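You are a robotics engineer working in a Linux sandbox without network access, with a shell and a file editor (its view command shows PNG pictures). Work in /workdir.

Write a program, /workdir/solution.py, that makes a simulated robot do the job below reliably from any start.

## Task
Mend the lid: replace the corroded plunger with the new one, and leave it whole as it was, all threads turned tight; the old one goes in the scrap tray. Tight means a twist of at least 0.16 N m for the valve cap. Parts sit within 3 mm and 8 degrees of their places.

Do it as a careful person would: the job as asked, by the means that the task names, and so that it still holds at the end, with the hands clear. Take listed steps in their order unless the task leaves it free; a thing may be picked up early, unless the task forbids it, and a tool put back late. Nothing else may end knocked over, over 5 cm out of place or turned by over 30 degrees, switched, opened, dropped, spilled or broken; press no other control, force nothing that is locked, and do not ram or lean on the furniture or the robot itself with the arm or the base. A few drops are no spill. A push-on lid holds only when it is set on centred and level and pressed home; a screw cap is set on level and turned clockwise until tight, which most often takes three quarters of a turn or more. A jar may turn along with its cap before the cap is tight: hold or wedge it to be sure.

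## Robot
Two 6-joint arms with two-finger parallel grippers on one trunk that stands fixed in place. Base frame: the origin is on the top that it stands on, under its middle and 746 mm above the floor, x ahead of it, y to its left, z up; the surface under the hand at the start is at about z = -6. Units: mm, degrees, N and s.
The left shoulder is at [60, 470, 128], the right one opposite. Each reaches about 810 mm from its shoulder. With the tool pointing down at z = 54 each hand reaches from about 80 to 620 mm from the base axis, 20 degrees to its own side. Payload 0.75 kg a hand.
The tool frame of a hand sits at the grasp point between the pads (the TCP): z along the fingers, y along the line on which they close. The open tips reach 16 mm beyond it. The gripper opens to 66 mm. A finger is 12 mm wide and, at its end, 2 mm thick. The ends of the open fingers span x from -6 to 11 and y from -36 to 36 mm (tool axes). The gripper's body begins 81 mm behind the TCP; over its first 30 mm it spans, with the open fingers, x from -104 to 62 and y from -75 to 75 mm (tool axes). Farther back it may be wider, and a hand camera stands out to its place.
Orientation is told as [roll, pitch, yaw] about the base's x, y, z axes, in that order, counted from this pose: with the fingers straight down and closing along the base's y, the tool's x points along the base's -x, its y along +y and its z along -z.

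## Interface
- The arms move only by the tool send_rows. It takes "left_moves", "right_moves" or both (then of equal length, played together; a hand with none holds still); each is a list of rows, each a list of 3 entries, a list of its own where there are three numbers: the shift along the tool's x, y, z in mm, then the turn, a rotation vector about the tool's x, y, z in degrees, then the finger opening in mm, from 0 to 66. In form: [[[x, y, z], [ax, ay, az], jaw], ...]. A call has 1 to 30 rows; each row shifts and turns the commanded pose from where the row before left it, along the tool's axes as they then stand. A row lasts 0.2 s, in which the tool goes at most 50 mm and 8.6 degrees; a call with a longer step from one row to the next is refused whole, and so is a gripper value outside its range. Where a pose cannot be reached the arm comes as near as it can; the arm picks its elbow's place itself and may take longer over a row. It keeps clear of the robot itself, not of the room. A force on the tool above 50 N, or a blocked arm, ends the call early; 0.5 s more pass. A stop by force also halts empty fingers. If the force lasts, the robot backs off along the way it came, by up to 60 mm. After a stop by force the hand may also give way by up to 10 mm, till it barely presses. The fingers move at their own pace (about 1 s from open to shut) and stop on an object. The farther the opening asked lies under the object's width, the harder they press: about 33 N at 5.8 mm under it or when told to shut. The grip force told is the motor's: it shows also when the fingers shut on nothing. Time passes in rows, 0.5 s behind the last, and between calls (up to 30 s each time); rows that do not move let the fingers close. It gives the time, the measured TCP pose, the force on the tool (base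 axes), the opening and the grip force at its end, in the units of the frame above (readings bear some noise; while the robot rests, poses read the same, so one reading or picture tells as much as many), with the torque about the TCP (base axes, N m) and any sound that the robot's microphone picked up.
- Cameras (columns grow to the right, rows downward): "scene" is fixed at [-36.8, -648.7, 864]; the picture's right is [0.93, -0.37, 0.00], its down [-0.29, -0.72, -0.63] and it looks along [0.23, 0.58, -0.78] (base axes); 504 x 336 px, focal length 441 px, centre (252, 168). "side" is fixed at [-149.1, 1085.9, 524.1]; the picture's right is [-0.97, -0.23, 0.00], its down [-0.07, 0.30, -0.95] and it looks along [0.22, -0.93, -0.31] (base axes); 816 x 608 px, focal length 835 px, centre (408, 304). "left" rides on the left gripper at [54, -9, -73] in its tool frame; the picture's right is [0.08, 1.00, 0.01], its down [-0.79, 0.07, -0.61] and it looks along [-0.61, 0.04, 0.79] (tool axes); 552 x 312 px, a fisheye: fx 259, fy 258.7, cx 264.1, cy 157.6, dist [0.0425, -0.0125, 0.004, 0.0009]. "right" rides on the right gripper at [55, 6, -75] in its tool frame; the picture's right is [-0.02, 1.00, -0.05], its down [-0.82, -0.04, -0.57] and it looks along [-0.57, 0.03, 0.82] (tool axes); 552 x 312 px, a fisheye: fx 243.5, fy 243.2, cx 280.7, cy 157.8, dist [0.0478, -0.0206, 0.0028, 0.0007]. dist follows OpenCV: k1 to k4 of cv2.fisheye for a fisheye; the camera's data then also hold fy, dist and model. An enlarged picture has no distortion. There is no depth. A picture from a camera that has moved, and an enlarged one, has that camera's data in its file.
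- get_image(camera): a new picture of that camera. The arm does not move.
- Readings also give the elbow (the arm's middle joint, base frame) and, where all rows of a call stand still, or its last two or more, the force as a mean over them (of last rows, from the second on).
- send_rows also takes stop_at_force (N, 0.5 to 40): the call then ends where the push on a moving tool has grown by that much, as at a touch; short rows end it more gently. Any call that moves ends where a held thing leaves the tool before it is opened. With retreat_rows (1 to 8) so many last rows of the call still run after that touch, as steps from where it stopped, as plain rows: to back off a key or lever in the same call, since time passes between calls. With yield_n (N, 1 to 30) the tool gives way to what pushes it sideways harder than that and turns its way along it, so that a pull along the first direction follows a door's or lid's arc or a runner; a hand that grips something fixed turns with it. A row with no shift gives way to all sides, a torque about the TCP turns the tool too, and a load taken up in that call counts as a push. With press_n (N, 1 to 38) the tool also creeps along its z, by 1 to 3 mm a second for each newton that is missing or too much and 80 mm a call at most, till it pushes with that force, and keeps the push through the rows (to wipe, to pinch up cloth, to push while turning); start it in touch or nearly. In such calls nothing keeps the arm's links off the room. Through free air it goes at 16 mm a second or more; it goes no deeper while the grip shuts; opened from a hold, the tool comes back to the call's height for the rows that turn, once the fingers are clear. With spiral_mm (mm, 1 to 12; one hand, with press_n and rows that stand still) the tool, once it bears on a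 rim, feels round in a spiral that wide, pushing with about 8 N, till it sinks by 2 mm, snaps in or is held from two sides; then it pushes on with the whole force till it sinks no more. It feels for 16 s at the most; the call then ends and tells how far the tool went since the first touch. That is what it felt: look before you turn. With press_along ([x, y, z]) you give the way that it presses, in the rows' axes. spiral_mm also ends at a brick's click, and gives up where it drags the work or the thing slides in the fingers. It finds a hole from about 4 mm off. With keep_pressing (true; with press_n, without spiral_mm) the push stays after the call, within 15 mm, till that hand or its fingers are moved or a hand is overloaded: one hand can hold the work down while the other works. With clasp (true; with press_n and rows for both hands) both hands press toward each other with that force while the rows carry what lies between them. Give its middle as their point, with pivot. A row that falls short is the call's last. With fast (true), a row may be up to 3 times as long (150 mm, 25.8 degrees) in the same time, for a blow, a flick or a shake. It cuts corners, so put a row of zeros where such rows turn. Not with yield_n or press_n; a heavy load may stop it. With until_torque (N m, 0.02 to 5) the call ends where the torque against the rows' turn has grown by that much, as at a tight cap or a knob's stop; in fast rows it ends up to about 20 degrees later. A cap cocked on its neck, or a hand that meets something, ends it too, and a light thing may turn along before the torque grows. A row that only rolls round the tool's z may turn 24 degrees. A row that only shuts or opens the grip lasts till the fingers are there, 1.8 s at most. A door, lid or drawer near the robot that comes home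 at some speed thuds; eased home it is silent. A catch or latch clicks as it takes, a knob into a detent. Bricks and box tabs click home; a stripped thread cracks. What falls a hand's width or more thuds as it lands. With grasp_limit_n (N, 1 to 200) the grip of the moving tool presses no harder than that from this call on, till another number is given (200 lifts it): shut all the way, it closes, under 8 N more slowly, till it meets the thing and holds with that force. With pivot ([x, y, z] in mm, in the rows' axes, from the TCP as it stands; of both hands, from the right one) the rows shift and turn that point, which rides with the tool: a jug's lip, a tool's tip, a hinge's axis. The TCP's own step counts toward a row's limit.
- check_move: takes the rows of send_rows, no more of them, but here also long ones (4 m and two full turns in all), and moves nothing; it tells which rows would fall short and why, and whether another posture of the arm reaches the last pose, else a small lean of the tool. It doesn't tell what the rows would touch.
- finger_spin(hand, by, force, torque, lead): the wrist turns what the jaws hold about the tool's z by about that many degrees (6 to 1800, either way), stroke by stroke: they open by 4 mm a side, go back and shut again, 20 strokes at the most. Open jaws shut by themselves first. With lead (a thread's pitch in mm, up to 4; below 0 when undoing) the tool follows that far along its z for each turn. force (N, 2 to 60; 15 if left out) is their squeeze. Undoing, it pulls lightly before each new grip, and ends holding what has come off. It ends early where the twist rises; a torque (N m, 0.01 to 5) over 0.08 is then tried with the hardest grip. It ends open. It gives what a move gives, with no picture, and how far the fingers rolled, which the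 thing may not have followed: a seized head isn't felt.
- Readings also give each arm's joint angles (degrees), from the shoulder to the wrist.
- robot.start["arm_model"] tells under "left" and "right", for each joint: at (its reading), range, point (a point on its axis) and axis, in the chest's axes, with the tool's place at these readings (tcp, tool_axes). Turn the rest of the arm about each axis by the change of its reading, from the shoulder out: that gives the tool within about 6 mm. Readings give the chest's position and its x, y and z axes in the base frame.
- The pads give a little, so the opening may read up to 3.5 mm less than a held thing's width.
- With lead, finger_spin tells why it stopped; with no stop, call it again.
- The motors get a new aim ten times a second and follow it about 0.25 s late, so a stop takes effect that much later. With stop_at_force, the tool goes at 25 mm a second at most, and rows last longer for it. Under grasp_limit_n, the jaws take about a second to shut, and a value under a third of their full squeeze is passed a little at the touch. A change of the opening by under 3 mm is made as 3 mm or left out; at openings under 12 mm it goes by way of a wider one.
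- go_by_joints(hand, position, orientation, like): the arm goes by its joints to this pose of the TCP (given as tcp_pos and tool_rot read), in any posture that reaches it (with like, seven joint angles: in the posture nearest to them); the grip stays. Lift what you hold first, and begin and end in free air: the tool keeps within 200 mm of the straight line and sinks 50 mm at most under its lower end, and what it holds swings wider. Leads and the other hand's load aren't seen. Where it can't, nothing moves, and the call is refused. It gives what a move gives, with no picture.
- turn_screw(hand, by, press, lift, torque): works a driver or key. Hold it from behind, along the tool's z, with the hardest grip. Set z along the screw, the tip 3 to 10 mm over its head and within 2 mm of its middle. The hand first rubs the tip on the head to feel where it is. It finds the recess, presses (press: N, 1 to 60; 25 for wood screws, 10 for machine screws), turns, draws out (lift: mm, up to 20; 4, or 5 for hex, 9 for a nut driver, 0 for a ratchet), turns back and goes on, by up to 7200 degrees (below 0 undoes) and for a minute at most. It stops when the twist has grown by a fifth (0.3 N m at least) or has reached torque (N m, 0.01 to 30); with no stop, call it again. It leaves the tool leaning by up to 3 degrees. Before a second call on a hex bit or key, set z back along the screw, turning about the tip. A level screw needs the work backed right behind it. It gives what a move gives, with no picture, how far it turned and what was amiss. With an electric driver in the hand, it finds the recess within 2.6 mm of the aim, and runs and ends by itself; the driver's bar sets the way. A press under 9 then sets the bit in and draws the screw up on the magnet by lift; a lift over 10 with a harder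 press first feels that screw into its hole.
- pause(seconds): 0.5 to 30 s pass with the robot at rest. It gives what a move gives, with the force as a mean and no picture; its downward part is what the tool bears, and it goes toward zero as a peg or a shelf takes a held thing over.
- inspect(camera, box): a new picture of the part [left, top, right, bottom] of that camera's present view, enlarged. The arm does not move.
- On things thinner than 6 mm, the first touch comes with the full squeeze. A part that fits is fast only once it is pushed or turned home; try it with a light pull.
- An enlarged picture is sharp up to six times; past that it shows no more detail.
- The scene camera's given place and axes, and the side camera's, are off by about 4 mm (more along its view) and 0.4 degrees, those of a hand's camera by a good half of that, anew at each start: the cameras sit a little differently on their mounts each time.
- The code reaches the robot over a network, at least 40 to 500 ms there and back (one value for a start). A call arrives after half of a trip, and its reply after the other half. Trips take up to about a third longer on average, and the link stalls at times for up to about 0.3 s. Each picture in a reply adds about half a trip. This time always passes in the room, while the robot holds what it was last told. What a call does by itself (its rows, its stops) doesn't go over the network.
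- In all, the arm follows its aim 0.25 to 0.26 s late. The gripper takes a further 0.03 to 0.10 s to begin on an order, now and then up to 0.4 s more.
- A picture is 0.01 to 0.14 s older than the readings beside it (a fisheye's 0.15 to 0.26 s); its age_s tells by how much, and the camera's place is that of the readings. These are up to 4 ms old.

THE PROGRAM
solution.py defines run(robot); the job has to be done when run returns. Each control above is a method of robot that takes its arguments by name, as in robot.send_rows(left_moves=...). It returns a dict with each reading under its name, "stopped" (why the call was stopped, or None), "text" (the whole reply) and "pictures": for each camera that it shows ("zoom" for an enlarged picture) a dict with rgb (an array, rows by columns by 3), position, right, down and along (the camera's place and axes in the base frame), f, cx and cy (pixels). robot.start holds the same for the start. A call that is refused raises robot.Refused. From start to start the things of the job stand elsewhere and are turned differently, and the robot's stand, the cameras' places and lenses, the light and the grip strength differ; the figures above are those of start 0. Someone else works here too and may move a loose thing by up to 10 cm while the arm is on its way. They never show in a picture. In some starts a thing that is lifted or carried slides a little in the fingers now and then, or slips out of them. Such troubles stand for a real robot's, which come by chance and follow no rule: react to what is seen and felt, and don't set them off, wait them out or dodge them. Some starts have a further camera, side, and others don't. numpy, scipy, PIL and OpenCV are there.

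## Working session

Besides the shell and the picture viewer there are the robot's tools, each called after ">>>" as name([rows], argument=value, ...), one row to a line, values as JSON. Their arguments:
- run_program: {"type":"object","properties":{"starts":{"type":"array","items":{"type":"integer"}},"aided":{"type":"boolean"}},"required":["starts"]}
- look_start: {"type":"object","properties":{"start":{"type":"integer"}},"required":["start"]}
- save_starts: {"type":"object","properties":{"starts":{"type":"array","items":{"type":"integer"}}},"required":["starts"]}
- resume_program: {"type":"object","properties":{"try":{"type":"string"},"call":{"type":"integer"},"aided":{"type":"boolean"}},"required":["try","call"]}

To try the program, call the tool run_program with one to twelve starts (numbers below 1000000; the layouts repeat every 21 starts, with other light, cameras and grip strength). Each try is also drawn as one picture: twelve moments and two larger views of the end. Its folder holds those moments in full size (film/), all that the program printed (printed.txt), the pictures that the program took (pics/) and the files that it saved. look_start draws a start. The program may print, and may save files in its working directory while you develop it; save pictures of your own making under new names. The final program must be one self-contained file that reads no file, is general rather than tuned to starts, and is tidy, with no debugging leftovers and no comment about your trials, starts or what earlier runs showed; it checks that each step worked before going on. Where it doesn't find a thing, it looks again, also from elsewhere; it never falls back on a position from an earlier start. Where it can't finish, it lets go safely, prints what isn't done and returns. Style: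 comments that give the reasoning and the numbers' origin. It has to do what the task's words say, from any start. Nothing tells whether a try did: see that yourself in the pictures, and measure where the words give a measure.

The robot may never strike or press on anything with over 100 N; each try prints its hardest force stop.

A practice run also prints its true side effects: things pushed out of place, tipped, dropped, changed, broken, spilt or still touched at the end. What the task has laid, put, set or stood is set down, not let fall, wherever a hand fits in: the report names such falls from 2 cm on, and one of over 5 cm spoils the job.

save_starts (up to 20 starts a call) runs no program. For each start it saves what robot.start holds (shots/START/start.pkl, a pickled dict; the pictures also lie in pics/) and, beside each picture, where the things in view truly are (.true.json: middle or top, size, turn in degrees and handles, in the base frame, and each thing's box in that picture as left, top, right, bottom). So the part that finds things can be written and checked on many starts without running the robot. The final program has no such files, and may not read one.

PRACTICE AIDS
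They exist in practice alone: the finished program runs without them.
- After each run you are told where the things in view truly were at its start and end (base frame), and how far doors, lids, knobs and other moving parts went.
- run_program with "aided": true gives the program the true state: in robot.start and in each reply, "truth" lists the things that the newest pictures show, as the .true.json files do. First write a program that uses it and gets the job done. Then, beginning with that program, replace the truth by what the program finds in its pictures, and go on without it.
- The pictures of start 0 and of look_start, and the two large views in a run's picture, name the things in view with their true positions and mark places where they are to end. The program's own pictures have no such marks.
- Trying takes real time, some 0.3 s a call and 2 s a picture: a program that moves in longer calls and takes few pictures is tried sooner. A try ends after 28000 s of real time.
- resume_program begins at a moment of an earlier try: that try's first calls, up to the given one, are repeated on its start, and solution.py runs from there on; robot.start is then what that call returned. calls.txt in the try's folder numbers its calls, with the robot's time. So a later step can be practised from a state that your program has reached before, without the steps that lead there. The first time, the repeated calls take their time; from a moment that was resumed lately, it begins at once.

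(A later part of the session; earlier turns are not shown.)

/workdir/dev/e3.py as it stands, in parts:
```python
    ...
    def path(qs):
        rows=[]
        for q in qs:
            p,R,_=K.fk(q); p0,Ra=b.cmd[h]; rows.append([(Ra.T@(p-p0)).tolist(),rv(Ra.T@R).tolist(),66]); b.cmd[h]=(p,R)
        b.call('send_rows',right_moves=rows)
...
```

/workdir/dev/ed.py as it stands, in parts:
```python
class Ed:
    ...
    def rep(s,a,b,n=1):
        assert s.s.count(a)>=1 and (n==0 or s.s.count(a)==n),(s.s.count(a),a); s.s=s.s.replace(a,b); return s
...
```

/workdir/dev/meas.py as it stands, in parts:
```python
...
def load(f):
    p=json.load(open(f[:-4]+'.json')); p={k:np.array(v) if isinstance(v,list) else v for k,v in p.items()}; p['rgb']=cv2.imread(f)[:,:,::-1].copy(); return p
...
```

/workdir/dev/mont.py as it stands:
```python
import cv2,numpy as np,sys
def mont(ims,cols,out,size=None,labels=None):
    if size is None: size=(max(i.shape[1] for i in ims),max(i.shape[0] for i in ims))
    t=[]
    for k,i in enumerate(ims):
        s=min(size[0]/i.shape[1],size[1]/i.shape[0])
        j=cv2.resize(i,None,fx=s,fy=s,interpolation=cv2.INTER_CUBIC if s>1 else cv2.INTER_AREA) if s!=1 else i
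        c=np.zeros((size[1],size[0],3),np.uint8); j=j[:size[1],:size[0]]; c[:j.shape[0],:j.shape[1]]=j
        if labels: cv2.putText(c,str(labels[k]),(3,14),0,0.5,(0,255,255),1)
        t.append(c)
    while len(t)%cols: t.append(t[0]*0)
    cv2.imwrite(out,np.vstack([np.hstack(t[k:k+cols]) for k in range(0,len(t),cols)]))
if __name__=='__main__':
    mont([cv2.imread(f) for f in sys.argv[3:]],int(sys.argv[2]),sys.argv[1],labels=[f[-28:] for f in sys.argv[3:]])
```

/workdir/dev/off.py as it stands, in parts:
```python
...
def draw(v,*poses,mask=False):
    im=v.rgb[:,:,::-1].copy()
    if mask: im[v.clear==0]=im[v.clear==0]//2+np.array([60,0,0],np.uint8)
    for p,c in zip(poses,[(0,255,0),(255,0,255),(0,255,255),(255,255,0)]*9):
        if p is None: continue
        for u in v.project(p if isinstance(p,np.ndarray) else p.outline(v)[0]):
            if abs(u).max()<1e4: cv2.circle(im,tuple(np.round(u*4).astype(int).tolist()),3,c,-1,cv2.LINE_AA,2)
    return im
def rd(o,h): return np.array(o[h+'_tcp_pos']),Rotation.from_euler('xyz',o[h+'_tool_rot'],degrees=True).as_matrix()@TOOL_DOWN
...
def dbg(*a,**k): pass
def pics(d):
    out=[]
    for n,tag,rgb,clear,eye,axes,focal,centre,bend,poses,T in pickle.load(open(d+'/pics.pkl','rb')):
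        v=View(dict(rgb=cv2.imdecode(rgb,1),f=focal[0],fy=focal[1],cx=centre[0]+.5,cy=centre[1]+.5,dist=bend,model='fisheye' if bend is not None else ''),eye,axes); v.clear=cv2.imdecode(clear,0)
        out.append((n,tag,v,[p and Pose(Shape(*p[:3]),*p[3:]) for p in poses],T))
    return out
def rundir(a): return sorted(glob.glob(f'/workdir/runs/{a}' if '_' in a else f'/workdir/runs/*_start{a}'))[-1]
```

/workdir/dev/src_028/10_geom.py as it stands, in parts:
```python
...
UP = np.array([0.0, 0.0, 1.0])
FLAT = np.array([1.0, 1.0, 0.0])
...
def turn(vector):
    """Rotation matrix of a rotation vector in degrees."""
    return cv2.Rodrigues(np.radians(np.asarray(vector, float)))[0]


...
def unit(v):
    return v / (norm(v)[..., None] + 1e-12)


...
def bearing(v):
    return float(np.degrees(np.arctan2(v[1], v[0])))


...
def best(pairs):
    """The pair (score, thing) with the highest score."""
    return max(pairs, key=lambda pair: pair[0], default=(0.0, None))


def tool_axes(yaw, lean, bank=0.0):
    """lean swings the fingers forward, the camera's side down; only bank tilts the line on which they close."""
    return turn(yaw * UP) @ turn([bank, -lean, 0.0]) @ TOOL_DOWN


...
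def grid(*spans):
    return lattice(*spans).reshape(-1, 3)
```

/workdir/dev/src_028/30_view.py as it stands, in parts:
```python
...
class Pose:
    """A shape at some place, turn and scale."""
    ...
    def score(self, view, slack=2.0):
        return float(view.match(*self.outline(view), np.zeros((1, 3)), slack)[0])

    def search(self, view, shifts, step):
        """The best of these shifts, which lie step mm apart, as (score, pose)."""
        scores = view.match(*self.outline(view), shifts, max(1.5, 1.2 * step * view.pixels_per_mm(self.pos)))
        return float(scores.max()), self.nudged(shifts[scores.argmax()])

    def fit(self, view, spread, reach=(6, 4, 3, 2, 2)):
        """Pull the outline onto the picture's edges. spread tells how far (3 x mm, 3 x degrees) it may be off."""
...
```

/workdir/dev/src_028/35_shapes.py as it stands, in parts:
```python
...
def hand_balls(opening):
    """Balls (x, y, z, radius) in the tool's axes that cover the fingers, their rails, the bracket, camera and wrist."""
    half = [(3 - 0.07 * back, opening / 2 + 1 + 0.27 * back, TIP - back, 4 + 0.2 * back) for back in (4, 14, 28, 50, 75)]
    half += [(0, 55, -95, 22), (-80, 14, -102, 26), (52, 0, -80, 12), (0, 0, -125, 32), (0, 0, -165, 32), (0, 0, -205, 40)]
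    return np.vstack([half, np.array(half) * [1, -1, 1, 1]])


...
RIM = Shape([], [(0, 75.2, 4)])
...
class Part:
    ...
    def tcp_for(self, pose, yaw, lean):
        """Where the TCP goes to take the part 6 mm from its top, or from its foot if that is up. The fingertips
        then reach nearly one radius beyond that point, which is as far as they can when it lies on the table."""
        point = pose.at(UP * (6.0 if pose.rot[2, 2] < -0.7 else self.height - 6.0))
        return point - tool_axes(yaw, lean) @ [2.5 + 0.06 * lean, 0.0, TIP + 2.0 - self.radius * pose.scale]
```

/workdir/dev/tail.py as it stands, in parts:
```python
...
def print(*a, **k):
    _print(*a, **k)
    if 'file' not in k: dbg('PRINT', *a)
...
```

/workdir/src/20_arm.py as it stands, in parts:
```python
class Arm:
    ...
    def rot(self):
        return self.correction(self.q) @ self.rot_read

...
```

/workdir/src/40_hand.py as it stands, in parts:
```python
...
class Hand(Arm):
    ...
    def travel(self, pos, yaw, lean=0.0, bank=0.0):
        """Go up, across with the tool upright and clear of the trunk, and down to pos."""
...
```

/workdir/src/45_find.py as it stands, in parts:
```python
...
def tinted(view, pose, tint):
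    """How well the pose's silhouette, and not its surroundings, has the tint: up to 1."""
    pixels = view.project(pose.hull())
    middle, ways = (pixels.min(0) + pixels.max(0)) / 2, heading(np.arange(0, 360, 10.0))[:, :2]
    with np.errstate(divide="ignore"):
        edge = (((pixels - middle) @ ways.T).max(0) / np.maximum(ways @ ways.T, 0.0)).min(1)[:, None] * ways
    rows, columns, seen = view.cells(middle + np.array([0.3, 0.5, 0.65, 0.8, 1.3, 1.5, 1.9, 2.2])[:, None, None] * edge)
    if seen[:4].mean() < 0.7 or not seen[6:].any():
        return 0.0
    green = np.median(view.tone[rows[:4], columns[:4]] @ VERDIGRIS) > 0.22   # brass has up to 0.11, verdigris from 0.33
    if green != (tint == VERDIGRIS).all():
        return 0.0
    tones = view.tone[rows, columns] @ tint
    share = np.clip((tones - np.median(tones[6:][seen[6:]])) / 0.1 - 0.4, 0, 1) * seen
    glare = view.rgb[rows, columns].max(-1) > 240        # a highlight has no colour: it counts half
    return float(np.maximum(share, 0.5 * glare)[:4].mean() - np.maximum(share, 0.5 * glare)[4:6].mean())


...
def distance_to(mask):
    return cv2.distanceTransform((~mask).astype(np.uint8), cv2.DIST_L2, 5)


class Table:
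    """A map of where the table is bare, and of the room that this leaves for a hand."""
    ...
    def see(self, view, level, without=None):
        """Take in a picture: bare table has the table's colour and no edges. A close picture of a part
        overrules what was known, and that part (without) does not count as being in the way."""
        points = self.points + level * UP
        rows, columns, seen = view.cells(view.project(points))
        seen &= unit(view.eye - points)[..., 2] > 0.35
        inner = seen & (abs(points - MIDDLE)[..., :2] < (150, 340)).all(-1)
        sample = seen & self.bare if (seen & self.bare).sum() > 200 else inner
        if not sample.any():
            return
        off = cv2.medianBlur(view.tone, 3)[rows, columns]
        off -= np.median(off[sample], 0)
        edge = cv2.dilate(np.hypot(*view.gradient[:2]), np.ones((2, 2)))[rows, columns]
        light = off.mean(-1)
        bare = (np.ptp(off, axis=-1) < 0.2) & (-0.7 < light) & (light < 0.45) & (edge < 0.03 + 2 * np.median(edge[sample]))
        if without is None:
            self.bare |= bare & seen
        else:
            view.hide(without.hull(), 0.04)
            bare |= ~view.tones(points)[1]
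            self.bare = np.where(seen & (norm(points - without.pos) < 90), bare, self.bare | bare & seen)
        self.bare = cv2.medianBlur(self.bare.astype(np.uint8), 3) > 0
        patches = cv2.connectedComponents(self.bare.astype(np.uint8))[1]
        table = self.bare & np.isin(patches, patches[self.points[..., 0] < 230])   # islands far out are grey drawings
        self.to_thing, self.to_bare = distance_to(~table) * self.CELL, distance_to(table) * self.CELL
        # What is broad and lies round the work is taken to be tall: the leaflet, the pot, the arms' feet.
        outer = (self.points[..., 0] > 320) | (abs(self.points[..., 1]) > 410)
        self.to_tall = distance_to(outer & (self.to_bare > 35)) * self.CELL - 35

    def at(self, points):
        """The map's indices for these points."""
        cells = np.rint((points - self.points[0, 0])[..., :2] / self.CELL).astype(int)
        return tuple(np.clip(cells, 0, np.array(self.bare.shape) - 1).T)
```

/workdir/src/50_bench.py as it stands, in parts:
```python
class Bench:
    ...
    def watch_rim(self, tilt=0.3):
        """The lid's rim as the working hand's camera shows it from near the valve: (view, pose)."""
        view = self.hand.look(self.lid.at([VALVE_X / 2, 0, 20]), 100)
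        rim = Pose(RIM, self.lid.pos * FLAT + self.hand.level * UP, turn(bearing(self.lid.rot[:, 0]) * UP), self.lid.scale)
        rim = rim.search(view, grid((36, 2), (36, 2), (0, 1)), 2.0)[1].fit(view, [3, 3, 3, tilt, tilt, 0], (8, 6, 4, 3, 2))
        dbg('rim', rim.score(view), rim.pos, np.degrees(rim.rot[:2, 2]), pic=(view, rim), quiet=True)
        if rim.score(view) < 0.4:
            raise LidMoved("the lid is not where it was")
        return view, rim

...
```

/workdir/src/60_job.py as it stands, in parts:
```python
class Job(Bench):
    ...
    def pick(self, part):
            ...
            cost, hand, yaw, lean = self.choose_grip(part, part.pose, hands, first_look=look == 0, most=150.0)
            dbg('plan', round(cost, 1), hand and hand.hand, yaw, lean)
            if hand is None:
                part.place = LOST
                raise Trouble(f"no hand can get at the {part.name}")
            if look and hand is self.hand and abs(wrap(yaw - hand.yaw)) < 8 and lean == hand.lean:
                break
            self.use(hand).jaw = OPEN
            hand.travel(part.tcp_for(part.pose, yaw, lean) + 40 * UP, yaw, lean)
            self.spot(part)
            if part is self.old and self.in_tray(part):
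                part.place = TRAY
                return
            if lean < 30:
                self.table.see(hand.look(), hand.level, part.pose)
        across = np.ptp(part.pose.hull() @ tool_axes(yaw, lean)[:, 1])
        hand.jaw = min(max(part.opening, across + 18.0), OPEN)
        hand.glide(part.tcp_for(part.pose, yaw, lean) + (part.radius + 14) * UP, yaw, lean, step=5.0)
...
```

View /workdir/dev/a.png

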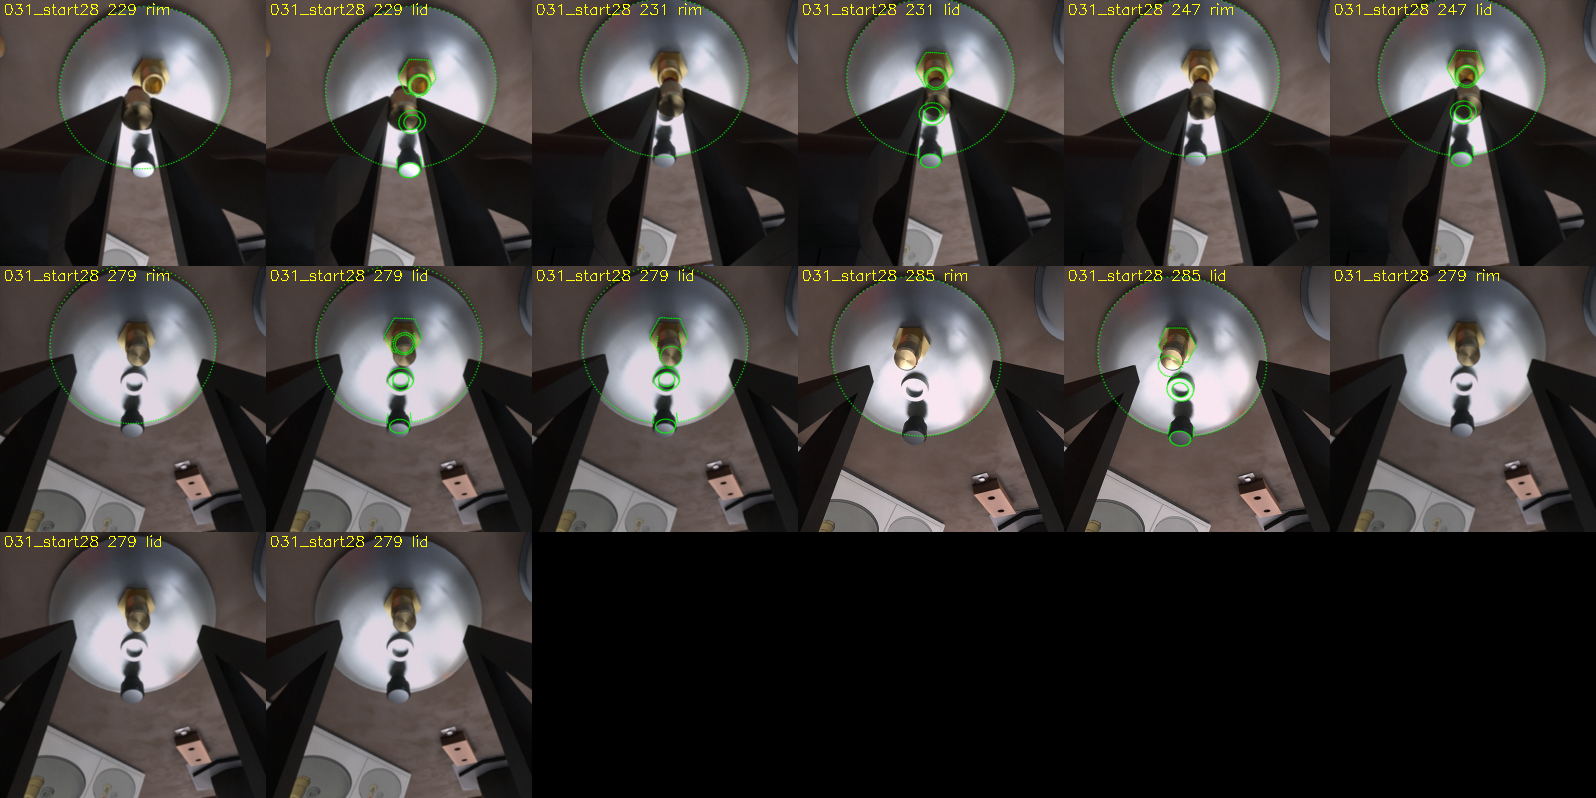

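```bash
cd /workdir && cat > dev/m2.py <<'E'
exec(open('/workdir/dev/off.py').read())
import re
I=[];L=[]
for d in sorted(glob.glob('/workdir/runs/03[01]_start*'))+sorted(glob.glob('/workdir/runs/029_start*')):
    txt=open(d+'/dbg.txt').read()
    lv=[float(m.split()[-1]) for m in re.findall(r'trued \w+ \[.*?\] [\d.]+ \[(.*?)\]',txt)]
    out=[];N=0
    for n,tag,v,P,T in pics(d):
        if tag!='rim': continue
        N+=1
        p=P[0]; s0=p.score(v)
        if s0>0.66: continue
        r=[]
        for z in (0,-6,6,-12,12):
            rim=Pose(RIM,p.pos*FLAT+(np.mean(lv)+z)*UP,turn(bearing(p.rot[:,0])*UP),p.scale)
            rim=rim.search(v,grid((36,2),(36,2),(0,1)),2.0)[1].fit(v,[3,3,3,.3,.3,0],(8,6,4,3,2))
            r.append((rim.score(v),rim))
        s,b=best(r)
        out.append('%d: %.2f->%s d%s'%(n,s0,np.round([x[0] for x in r],2),(b.pos-p.pos).round(1)))
        if s0<0.55: I.append(draw(v,p,b)); L.append(d[-11:]+' %d'%n)
    print(d[-12:],N,lv); [print('    ',o) for o in out[:6]]
mont(I[:12],4,'/workdir/dev/a.png',size=(400,400),labels=L)
E
python dev/m2.py
```

```text
s/030_start0 28 [-6.2, -1.5]
/030_start13 24 [-6.8, -6.9]
     75: 0.64->[0.64 0.31 0.27 0.25 0.2 ] d[ 0. -0.  0.]
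     87: 0.63->[0.63 0.27 0.27 0.28 0.24] d[-0.  0. -0.]
     114: 0.64->[0.64 0.34 0.64 0.28 0.24] d[-0. -0. -0.]
/030_start16 61 [-4.9, -5.4]
/030_start17 38 [-7.9, -5.1]
     44: 0.52->[0.52 0.59 0.51 0.45 0.42] d[-0.1 -0.5 -0.8]
     134: 0.65->[0.65 0.65 0.65 0.25 0.35] d[-0.  0. -0.]
     354: 0.62->[0.63 0.58 0.56 0.43 0.47] d[0.  0.1 0.2]
     477: 0.50->[0.5  0.62 0.52 0.41 0.42] d[-1.2 -4.1 -4.8]
     527: 0.65->[0.66 0.36 0.38 0.27 0.17] d[ 0. -0. -0.]
     607: 0.66->[0.66 0.32 0.35 0.17 0.2 ] d[ 0. -0. -0.]
/030_start18 34 [-5.1, -1.7]
     126: 0.62->[0.62 0.29 0.61 0.28 0.37] d[-0. -0. -0.]
     139: 0.56->[0.57 0.32 0.57 0.31 0.41] d[-0. -0.  0.]
     146: 0.52->[0.52 0.35 0.52 0.34 0.4 ] d[ 0. -0.  0.]
     153: 0.62->[0.62 0.28 0.61 0.28 0.39] d[ 0.  0. -0.]
     160: 0.62->[0.62 0.31 0.6  0.31 0.4 ] d[ 0. -0. -0.]
     167: 0.61->[0.61 0.31 0.61 0.34 0.4 ] d[-0.  0.  0.]
s/030_start4 71 [-2.5, -2.1]
     581: 0.62->[0.62 0.43 0.61 0.39 0.6 ] d[0. 0. 0.]
     600: 0.61->[0.61 0.44 0.62 0.42 0.62] d[ 0.  0. -0.]
     619: 0.59->[0.59 0.42 0.58 0.45 0.59] d[0.1 0.1 0.1]
     639: 0.56->[0.56 0.57 0.55 0.36 0.55] d[-0.1 -0.  -0.1]
     658: 0.62->[0.62 0.4  0.62 0.33 0.62] d[0.1 0.  0.1]
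     677: 0.62->[0.64 0.39 0.61 0.36 0.62] d[-0. -0.  0.]
s/031_start0 30 [-6.2, -1.9]
/031_start17 27 [-8.4, -5.2]
     44: 0.57->[0.55 0.57 0.52 0.45 0.43] d[-0.  -0.1 -0.2]
/031_start25 30 [-2.1, -1.4]
/031_start27 26 [-0.6, 0.0]
/031_start28 40 [1.3, 1.3]
     279: 0.46->[0.9  0.43 0.89 0.28 0.54] d[1.5 2.5 4.2]
     407: 0.28->[0.29 0.28 0.27 0.16 0.5 ] d[-8.8 24.1 10.6]
/031_start31 30 [0.7, -1.8]
/031_start32 29 [-5.5, -5.5]
/031_start39 37 [-3.9, -2.8]
s/029_start0 15 [-6.4, -1.6]
s/029_start1 31 [-8.8, -9.1]
     477: 0.65->[0.65 0.65 0.65 0.34 0.34] d[-0. -0.  0.]
     586: 0.65->[0.65 0.24 0.65 0.22 0.22] d[ 0.1  0.  -0. ]
     602: 0.62->[0.62 0.31 0.62 0.21 0.25] d[0.1 0.1 0.1]
/029_start13 46 [-7.6, -7.1]
     73: 0.65->[0.65 0.22 0.65 0.21 0.26] d[-0.  0.  0.]
     86: 0.64->[0.64 0.25 0.32 0.23 0.2 ] d[-0.  0.  0.]
     93: 0.64->[0.63 0.3  0.29 0.25 0.18] d[0. 0. 0.]
     152: 0.61->[0.61 0.28 0.33 0.26 0.21] d[-0.  0. -0.]
     315: 0.64->[0.65 0.3  0.64 0.2  0.29] d[0. 0. 0.]
     322: 0.65->[0.66 0.33 0.66 0.26 0.25] d[-0.1  0.1  0. ]
/029_start15 20 [-1.6, -7.4]
/029_start16 38 [-3.5, -5.2]
/029_start17 61 [-8.9, -4.6]
     44: 0.60->[0.62 0.59 0.55 0.45 0.46] d[0.8 1.8 3.3]
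     59: 0.64->[0.6  0.64 0.48 0.4  0.45] d[-0.  -0.1 -0.1]
     157: 0.60->[0.63 0.6  0.55 0.44 0.48] d[0.9 2.  3.6]
     172: 0.63->[0.65 0.61 0.54 0.42 0.49] d[0.7 2.2 3.7]
     265: 0.61->[0.65 0.63 0.52 0.4  0.46] d[0.7 2.2 3.7]
     580: 0.58->[0.54 0.58 0.51 0.44 0.42] d[-0.  0. -0.]
/029_start18 34 [-5.1, -2.2]
     131: 0.61->[0.61 0.26 0.61 0.28 0.32] d[ 0. -0.  0.]
     138: 0.64->[0.63 0.28 0.64 0.2  0.34] d[0.  0.1 0. ]
     151: 0.62->[0.64 0.34 0.62 0.34 0.41] d[ 0. -0.  0.]
     158: 0.63->[0.64 0.34 0.64 0.32 0.4 ] d[-0.  0. -0.]
     280: 0.61->[0.62 0.31 0.61 0.31 0.59] d[ 0. -0. -0.]
     502: 0.61->[0.61 0.31 0.6  0.28 0.37] d[ 0. -0. -0.]
s/029_start8 26 [-1.7, -6.4]
```

View /workdir/dev/a.png

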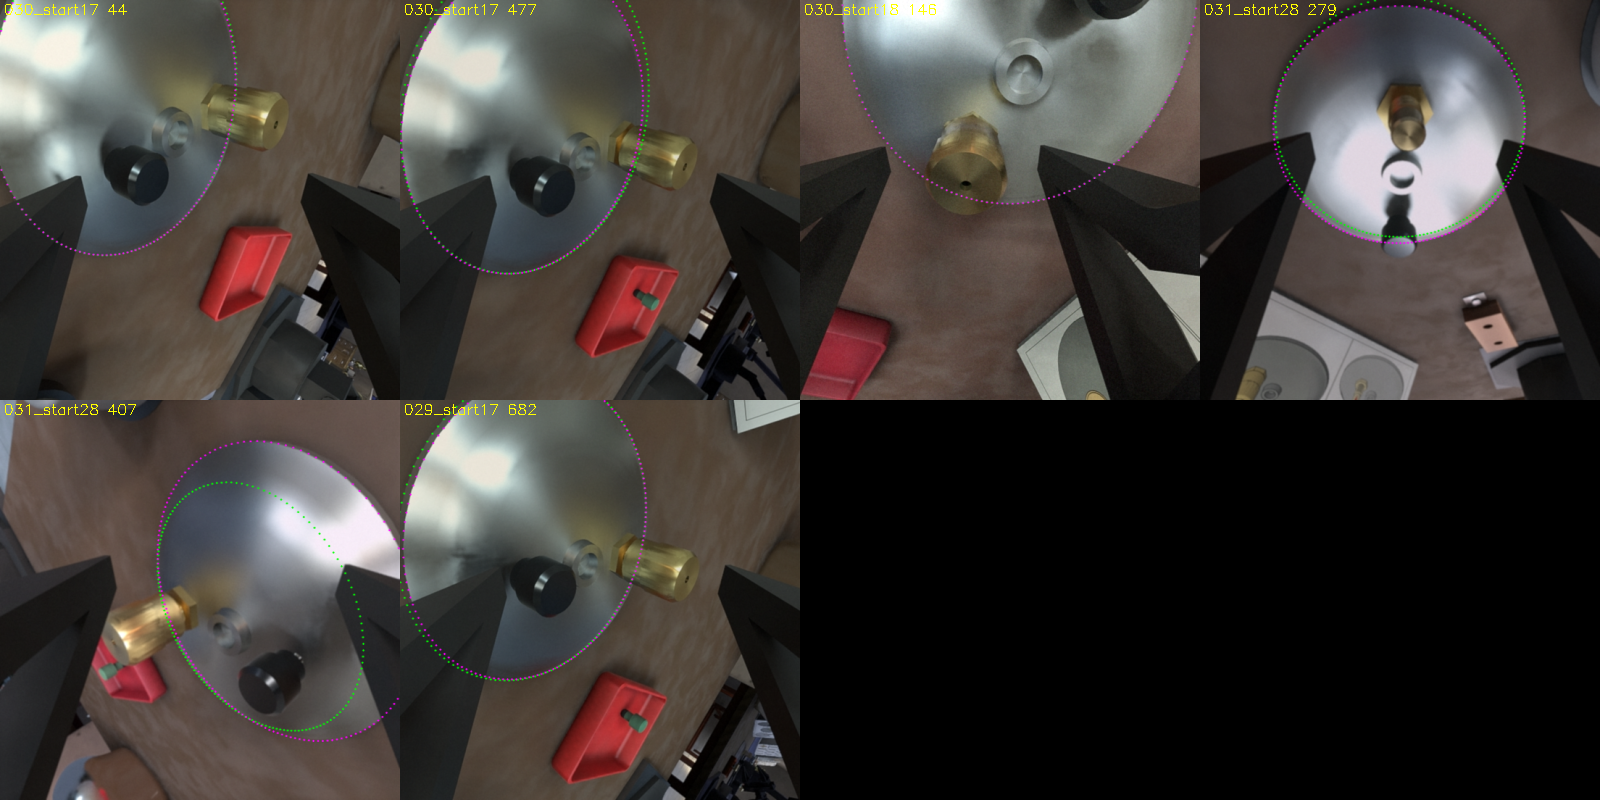

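```bash
cd /workdir && cat > dev/m3.py <<'E'
exec(open('/workdir/dev/off.py').read())
d=rundir('031_start25'); M=pickle.load(open(d+'/maps.pkl','rb')); bare,tall,T=M[1]
print(T['lid leaflet'])
C=pickle.load(open(d+'/calls.pkl','rb'))
tb=Table(); tb.to_tall=tall
im=np.stack([bare*120+(tall<0)*0,bare*120,bare*120+(tall<0)*120],-1).astype(np.uint8); im=cv2.resize(im,None,fx=4,fy=4,interpolation=0)
def px(p): c=(p-tb.points[0,0])[:2]/3*4+2; return (int(c[1]),int(c[0]))
for n in (560,570):
    pos,rot=rd(C[n][2],'left'); print(pos,C[n][2]['left_elbow'],C[n][2]['left_joint angles'])
b=hand_balls(0.); P=pos+b[:,:3]@tool_axes(-28.5,-28,-28).T
for p,r in zip(P,b[:,3]): cv2.circle(im,px(p),int(r*4/3),(0,255,0),1); print(p,r,tall[tb.at(p)]-r)
L=T['lid leaflet']; c=np.array(L['centre'],float); s=np.array(L['size'])/2; R=turn(L['yaw']*UP)
q=[c+R@(s*[a,b_,0]) for a,b_ in((1,1),(1,-1),(-1,-1),(-1,1))]
cv2.polylines(im,[np.array([px(p) for p in q])],True,(255,255,0),1)
cv2.imwrite('dev/a.png',im[::-1,::-1])
E
python dev/m3.py; ls runs/031_start25/film | head -20
```

```text
{'name': 'lid leaflet', 'centre': [445.0, -66.0, 124.0], 'size': [403.0, 185.0, 255.0], 'yaw': -107.0, 'tilt': 0, 'foot_top_z': [-3.0, 252.0]}
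[219.4 -53.6  30.8] [189.1, 237.8, 279.0] [61.0, 49.2, 0.0, 57.5, 35.6, 81.6, 26.6]
[217.2 -51.5  20.6] [188.9, 239.1, 281.0] [60.9, 48.8, 0.0, 60.4, 36.5, 79.1, 24.2]
[208.57 -50.52  11.64] 4.8 347.372119140625
[216.05 -46.82  17.81] 6.800000000000001 349.553515625
[226.53 -41.66  26.46] 9.600000000000001 355.11630859375
[243.   -33.53  40.04] 14.0 362.6697998046875
[261.72 -24.3   55.47] 19.0 370.2139892578125
[292.95  11.5   69.01] 22.0 375.0791015625
[341.9  -63.24  56.83] 26.0 374.1160888671875
[228.48  -9.81 105.68] 12.0 385.71630859375
[293.59 -28.87 116.92] 32.0 370.5068054199219
[318.04 -21.63 147.74] 32.0 391.986083984375
[342.49 -14.39 178.56] 40.0 394.7489013671875
[207.23 -53.98  13.52] 4.8 343.7814208984375
[212.98 -54.79  22.12] 6.800000000000001 342.9628173828125
[221.03 -55.91  34.17] 9.600000000000001 338.934912109375
[233.68 -57.68  53.11] 14.0 336.897705078125
[248.05 -59.69  74.63] 19.0 332.46051025390625
[257.57 -80.1  118.59] 22.0 318.15350341796875
[332.89 -86.55  69.45] 26.0 349.56268310546875
[228.48  -9.81 105.68] 12.0 385.71630859375
[293.59 -28.87 116.92] 32.0 370.5068054199219
[318.04 -21.63 147.74] 32.0 391.986083984375
[342.49 -14.39 178.56] 40.0 394.7489013671875
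00_0s.png
01_23s.png
02_72s.png
03_105s.png
04_169s.png
05_238s.png
06_354s.png
07_481s.png
08_583s.png
09_682s.png
10_839s.png
11_933s.png
```

View /workdir/dev/a.png

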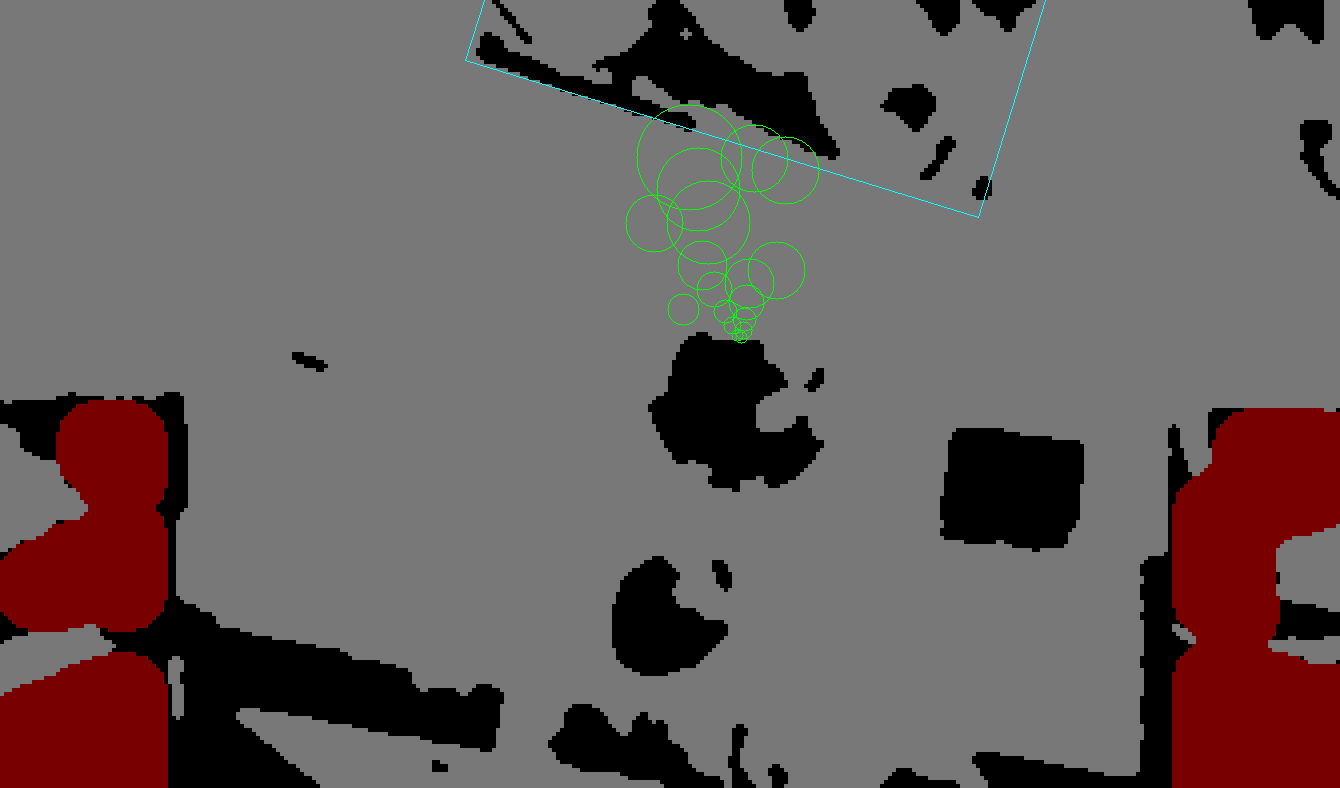

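```bash
cd /workdir && ls shots | tr '\n' ' '; cat dev/h3.py | head -30; cat > dev/m4.py <<'E'
exec(open('/workdir/dev/off.py').read())
I=[];Ls=[];tb=Table()
def px(p): c=(p-tb.points[0,0])[:2]/3; return (int(c[1]),int(c[0]))
for d in sorted(glob.glob('/workdir/runs/03[01]_start*')):
    bare,tall,T=pickle.load(open(d+'/maps.pkl','rb'))[-1]
    im=np.stack([bare*120+(tall<0)*0,bare*120,bare*120+(tall<0)*120],-1).astype(np.uint8)
    L=T['lid leaflet']; c=np.array(L['centre'],float); s=np.array(L['size'])/2; R=turn(L['yaw']*UP)
    q=[c+R@(s*[a,b_,0]) for a,b_ in((1,1),(1,-1),(-1,-1),(-1,1))]
    cv2.polylines(im,[np.array([px(p) for p in q])],True,(255,255,0),1)
    I.append(im[::-1,::-1].copy()); Ls.append(d[-11:])
st=pickle.load(open(rundir('031_start25')+'/start.pkl','rb'))
I.append(st['pictures']['scene']['rgb'][...,::-1].copy()); I.append(st['pictures']['left']['rgb'][...,::-1].copy()); Ls+=['','']
mont(I,4,'/workdir/dev/a.png',size=(400,240),labels=Ls)
E
python dev/m4.py
```

```text
0 1 10 1008 1009 1010 1011 1012 1013 1014 1015 11 12 13 14 15 16 17 18 2 21 22 23 24 29 3 30 33 4 42 43 5 50 51 54 6 7 8 9 __name__='x'
exec(open('/workdir/dev/h1.py').read())
for s in range(19):
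    j,T=job_for(s); L=T['aluminium cooker lid']; t=time.time()
    p=j.plan_hold(40); sh=None
    if p is None:
        try: sh=j.better_place(); j.lid=j.lid.nudged(sh); p=j.plan_hold(40)
        except Trouble as e: sh=e
    print(s,L['centre'][:2],L['yaw'],sh,p and (p[0].hand,np.array(p[1]),p[3],round(p[2].roll(j.lid.pos,p[4][0])),p[4][1:]),round(time.time()-t,1))
```

View /workdir/dev/a.png

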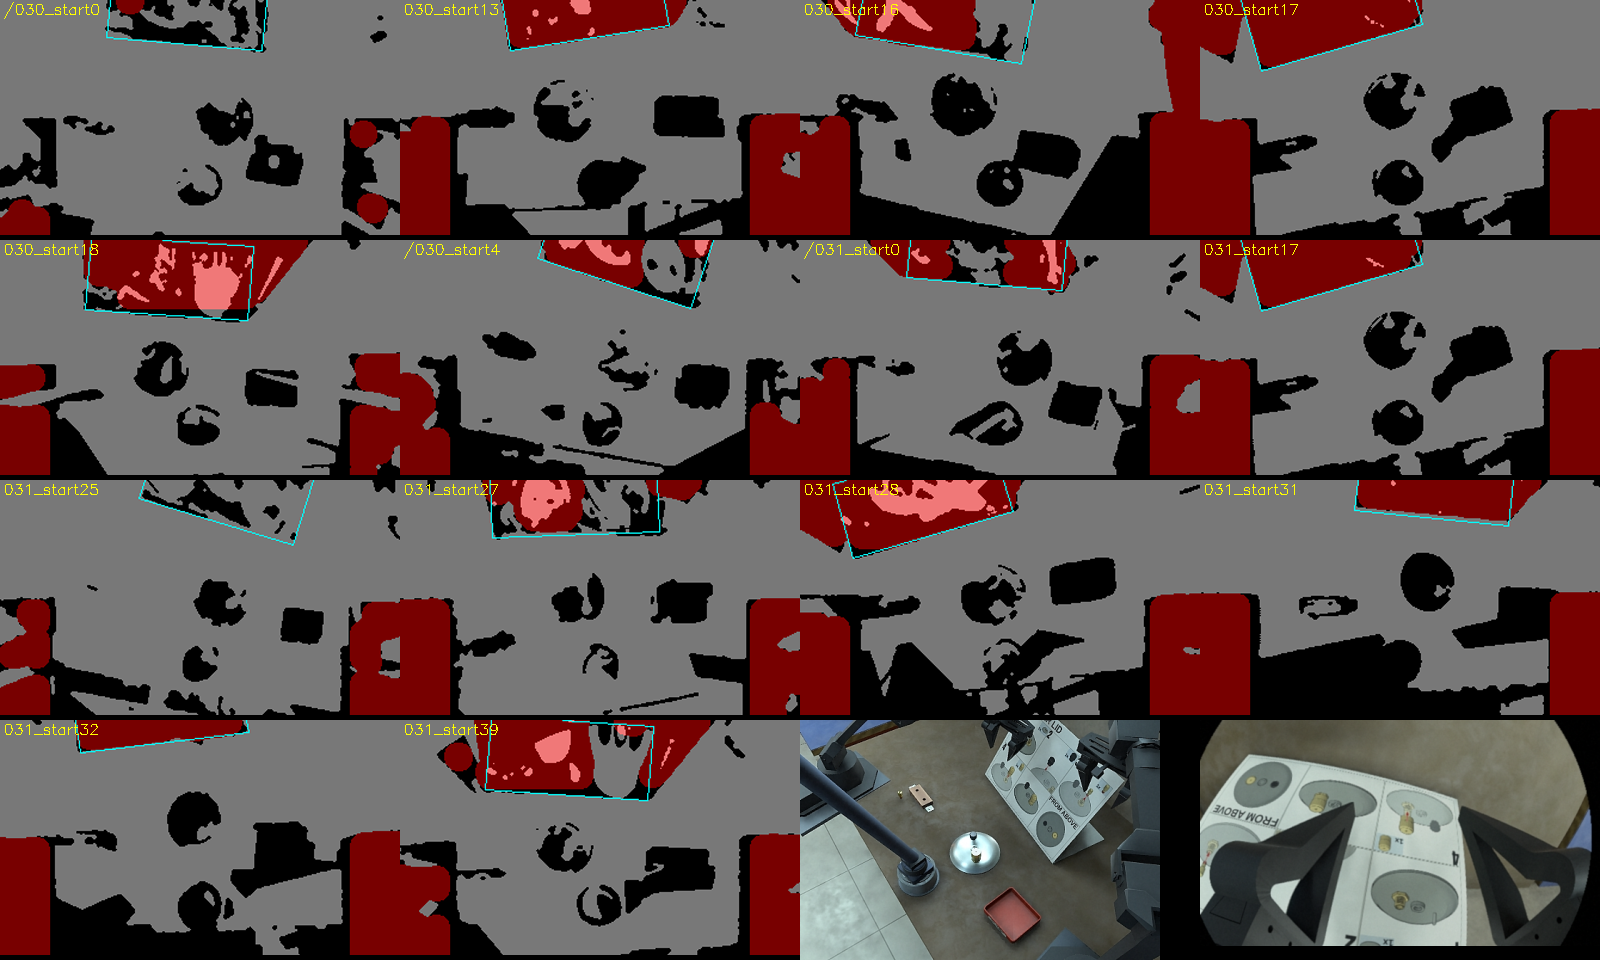

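```bash
cd /workdir && cat > dev/m4.py <<'E'
exec(open('/workdir/dev/off.py').read())
I=[];Ls=[];tb=Table(); C=3.
def px(p): c=(p-tb.points[0,0])[:2]/3; return (int(c[1]),int(c[0]))
for d in sorted(glob.glob('/workdir/runs/03[01]_start*'))+sorted(glob.glob('/workdir/runs/029_start*')):
    if not os.path.exists(d+'/maps.pkl'): continue
    bare,tall,T=pickle.load(open(d+'/maps.pkl','rb'))[-1]
    patches = cv2.connectedComponents(bare.astype(np.uint8))[1]
    table = bare & np.isin(patches, patches[tb.points[..., 0] < 230])
    out=np.maximum(tb.points[...,0]-320,abs(tb.points[...,1])-410)
    near=distance_to(~table&(out>-40))*C<60
    tall=distance_to((out>0)&(distance_to(~near)*C>60+25))*C-25
    im=np.stack([bare*120+(tall<0)*0,bare*120,bare*120+(tall<0)*120],-1).astype(np.uint8)
    L=T['lid leaflet']; c=np.array(L['centre'],float); s=np.array(L['size'])/2; R=turn(L['yaw']*UP)
    q=[c+R@(s*[a,b_,0]) for a,b_ in((1,1),(1,-1),(-1,-1),(-1,1))]
    cv2.polylines(im,[np.array([px(p) for p in q])],True,(255,255,0),1)
    I.append(im[::-1,::-1].copy()); Ls.append(d[-11:])
mont(I[:16],4,'/workdir/dev/a.png',size=(400,240),labels=Ls)
E
python dev/m4.py
```

```text
(no output)
```

View /workdir/dev/a.png

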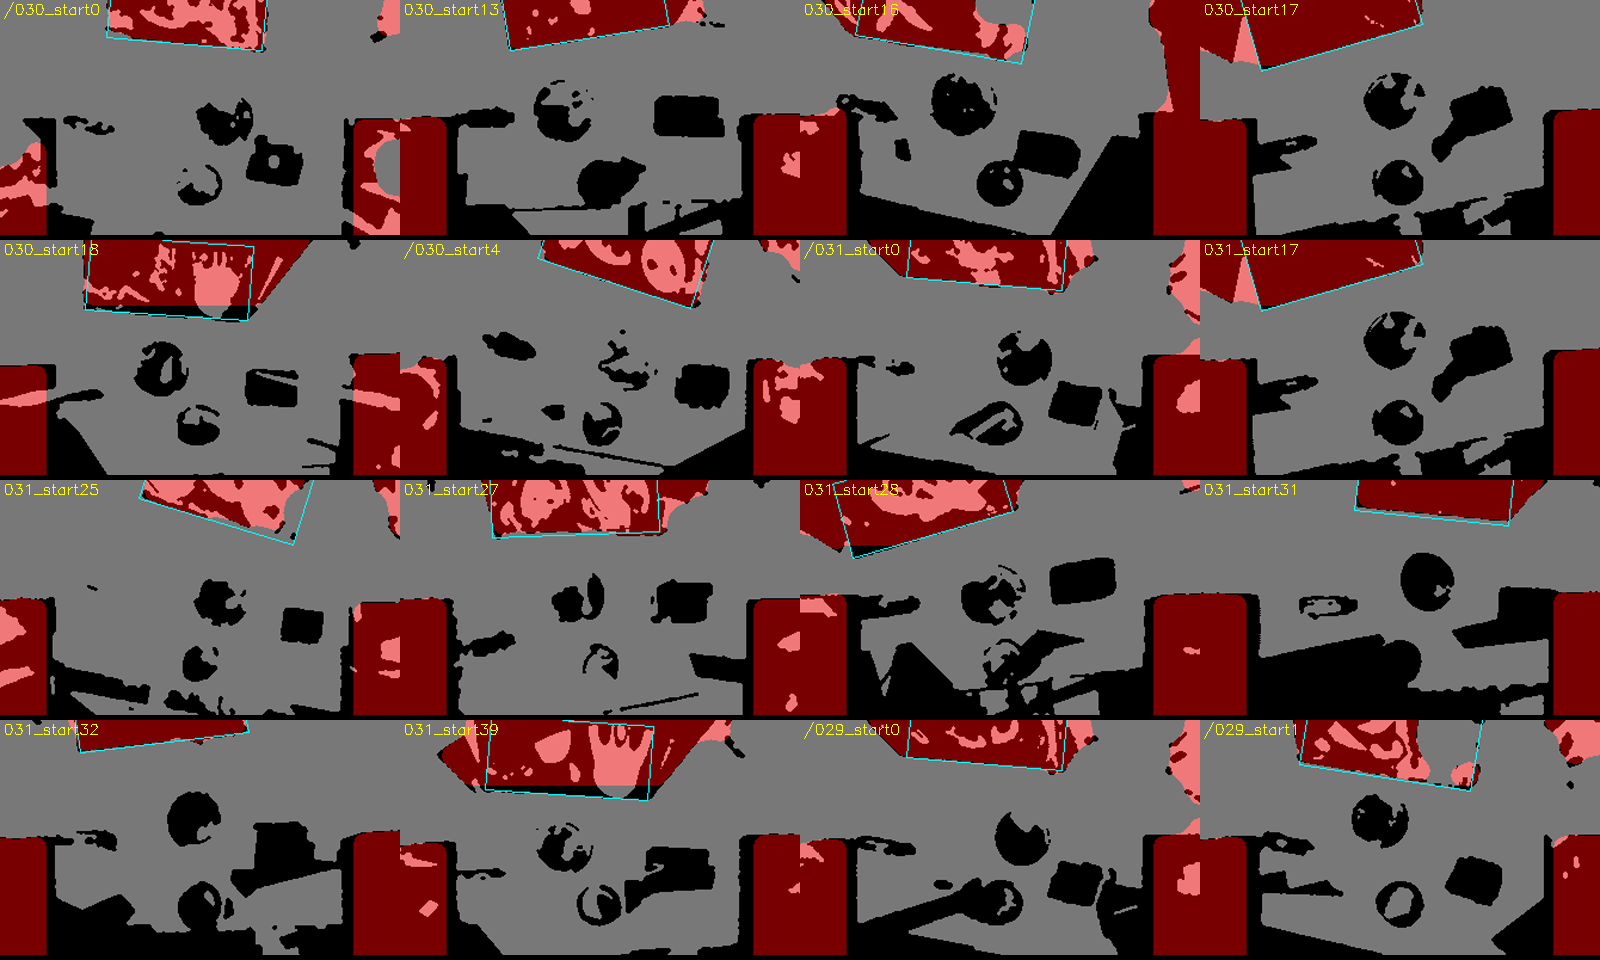

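```bash
cd /workdir && cp -r src dev/src_031 && cat dev/h1.py | head -30 && cat > /tmp/e.py <<'E'
exec(open('/workdir/dev/ed.py').read())
with Ed('45_find.py') as e:
    e.rep("""    glare = view.rgb[rows, columns].max(-1) > 240        # a highlight has no colour: it counts half
""","""    light = view.rgb[rows, columns].max(-1)
    glare = light > np.clip(1.8 * np.median(light[6:][seen[6:]]), 170, 240)   # a highlight has no colour: it counts half
""")
    e.rep("""        seen &= unit(view.eye - points)[..., 2] > 0.35
""","""        seen &= unit(view.eye - points)[..., 2] > 0.5   # a flatter view would look in under the leaflet
""")
    e.rep("""        # What is broad and lies round the work is taken to be tall: the leaflet, the pot, the arms' feet.
        outer = (self.points[..., 0] > 320) | (abs(self.points[..., 1]) > 410)
        self.to_tall = distance_to(outer & (self.to_bare > 35)) * self.CELL - 35
""","""        # What is 50 broad and lies round the work is taken to be tall: the leaflet, the pot, the arms' feet.
        # Parts of them are as grey as the table, so gaps of up to 120 are closed first.
        beyond = np.maximum(self.points[..., 0] - 320, abs(self.points[..., 1]) - 410)
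        wide_open = distance_to(~table & (beyond > -40)) * self.CELL > 60
        self.to_tall = distance_to((beyond > 0) & (distance_to(wide_open) * self.CELL > 60 + 25)) * self.CELL - 25
""")
with Ed('50_bench.py') as e:
    e.rep("""        rim = Pose(RIM, self.lid.pos * FLAT + self.hand.level * UP, turn(bearing(self.lid.rot[:, 0]) * UP), self.lid.scale)
        rim = rim.search(view, grid((36, 2), (36, 2), (0, 1)), 2.0)[1].fit(view, [3, 3, 3, tilt, tilt, 0], (8, 6, 4, 3, 2))
        dbg('rim', rim.score(view), rim.pos, np.degrees(rim.rot[:2, 2]), pic=(view, rim), quiet=True)
        if rim.score(view) < 0.4:
""","""        level, found = turn(bearing(self.lid.rot[:, 0]) * UP), []
        for z in self.hand.level + np.array([0, 6, -6, 12, -12]):   # the height that it reads changes with its posture
            if best(found)[0] < 0.7:
                rim = Pose(RIM, self.lid.pos * FLAT + z * UP, level, self.lid.scale)
                rim = rim.search(view, grid((36, 2), (36, 2), (0, 1)), 2.0)[1]
                rim = rim.fit(view, [3, 3, 3, tilt, tilt, 0], (8, 6, 4, 3, 2))
                found.append((rim.score(view), rim))
        score, rim = best(found)
        dbg('rim', score, rim.pos, np.degrees(rim.rot[:2, 2]), pic=(view, rim), quiet=True)
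        if score < 0.4:
""")
with Ed('60_job.py') as e:
    e.rep("""            hand.travel(part.tcp_for(part.pose, yaw, lean) + 40 * UP, yaw, lean)
""","""            height = 40 + 12 * (len(part.vain) % 3)   # after a look in vain, from another height
            hand.travel(part.tcp_for(part.pose, yaw, lean) + height * UP, yaw, lean)
""")
E
python /tmp/e.py && dev/build.sh && python dev/h3.py
```

```text
exec(open('/workdir/dev/off.py').read())
import json,itertools
def dbg(*a,**k): pass
def truth(s):
    T={}
    for f in glob.glob(f'shots/{s}/**/*.true.json',recursive=True):
        d=json.load(open(f)); d=d if isinstance(d,list) else d.get('things',d)
        for t in d: T[t['name']]=t
    return T
def job_for(s):
    st=pickle.load(open(f'shots/{s}/start.pkl','rb')); j=Job(Fake(st)); T=truth(s); L=T['aluminium cooker lid']
    lev=L['foot_top_z'][0]
    j.lid=Pose(LID,[*L['centre'][:2],lev],turn(L['yaw']*UP),L['size'][0]/150.4)
    for h in j.hands: h.level=lev
    # table map from the truth
    P=j.table.points; bare=np.ones(P.shape[:2],bool)
    for n,t in T.items():
        if 'centre' not in t: continue
        loc=(P-t['centre'])@turn(t['yaw']*UP)
        bare&=~((abs(loc[...,0])<t['size'][0]/2+5)&(abs(loc[...,1])<t['size'][1]/2+5)) if 'cooker lid' not in n else norm(loc*FLAT)>t['size'][0]/2+8
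    bare&=norm(P)>60
    t=j.table; t.bare=bare; t.to_thing,t.to_bare=distance_to(~bare)*3,distance_to(bare)*3
    outer=(P[...,0]>320)|(abs(P[...,1])>410); t.to_tall=distance_to(outer&(t.to_bare>35))*3-35
    return j,T
def crowd(self,pos,yaw,lean):
    balls=hand_balls(0.0)
    points, radii = pos + balls[:, :3] @ tool_axes(yaw, lean).T, balls[:, 3]
    heights, cells, scale = points[:, 2] - radii - self.lid.pos[2], self.table.at(points), self.lid.scale
    low = np.maximum(self.table.to_thing[cells] - self.table.to_bare[cells] - radii, heights - 25)
    low[balls[:,2]>-50]=99
1722 solution.py
0 [164.0, -56.0] -86.0 None ('right', array([-150.,  -30.]), 135, -100, (-28.0, -28.0)) 0.4
1 [200.0, 57.0] -121.0 None ('right', array([-150.,  -30.]), 225, -100, (-28.0, -28.0)) 0.4
2 [190.0, 63.0] -97.0 None ('right', array([-20., 150.]), 225, 110, (-28.0, 28.0)) 0.4
3 [145.0, -26.0] -73.0 None ('right', array([-150.,  -40.]), 135, -110, (-28.0, -28.0)) 0.4
4 [165.0, -47.0] -127.0 None ('right', array([-150.,  -20.]), 225, -100, (-28.0, -28.0)) 0.4
5 [185.0, -20.0] -52.0 None ('right', array([  0., 150.]), 135, 60, (0.0, 45.0)) 0.5
6 [172.0, 63.0] -80.0 None ('right', array([-30., 150.]), 225, 100, (-28.0, 28.0)) 0.4
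7 [164.0, 31.0] -114.0 None ('right', array([-10., 150.]), 240, 110, (-28.0, 28.0)) 0.5
8 [257.0, -102.0] -96.0 None ('right', array([-40., 150.]), 225, 110, (-28.0, 28.0)) 0.4
9 [132.0, 182.0] -69.0 [  0. -70.  -0.] ('right', array([-150.,  150.]), 225, 110, (-28.0, 28.0)) 5.5
10 [199.0, -66.0] -132.0 None ('right', array([-150.,  -20.]), 225, -100, (-28.0, -28.0)) 0.2
11 [213.0, 19.0] -136.0 None ('right', array([-150.,  -10.]), 225, -100, (-28.0, -28.0)) 0.5
12 [125.0, -152.0] -85.0 None ('right', array([-150.,  -10.]), 135, -110, (-28.0, -28.0)) 0.2
13 [179.0, 93.0] -38.0 None ('right', array([-40., 150.]), 225, 60, (0.0, 45.0)) 0.5
14 [164.0, 88.0] -169.0 None ('right', array([-150.,   20.]), 240, -90, (-28.0, -28.0)) 0.5
15 [214.0, -45.0] -93.0 None ('right', array([ 10., 150.]), 225, -60, (0.0, -45.0)) 0.2
16 [199.0, 105.0] -121.0 None ('right', array([-150.,  -20.]), 225, -110, (-28.0, -28.0)) 0.5
17 [209.0, 17.0] -38.0 None ('right', array([ 50., 150.]), 135, 50, (0.0, 45.0)) 0.5
18 [145.0, 98.0] -104.0 None ('right', array([-10., 150.]), 240, 110, (-28.0, 28.0)) 0.4
```

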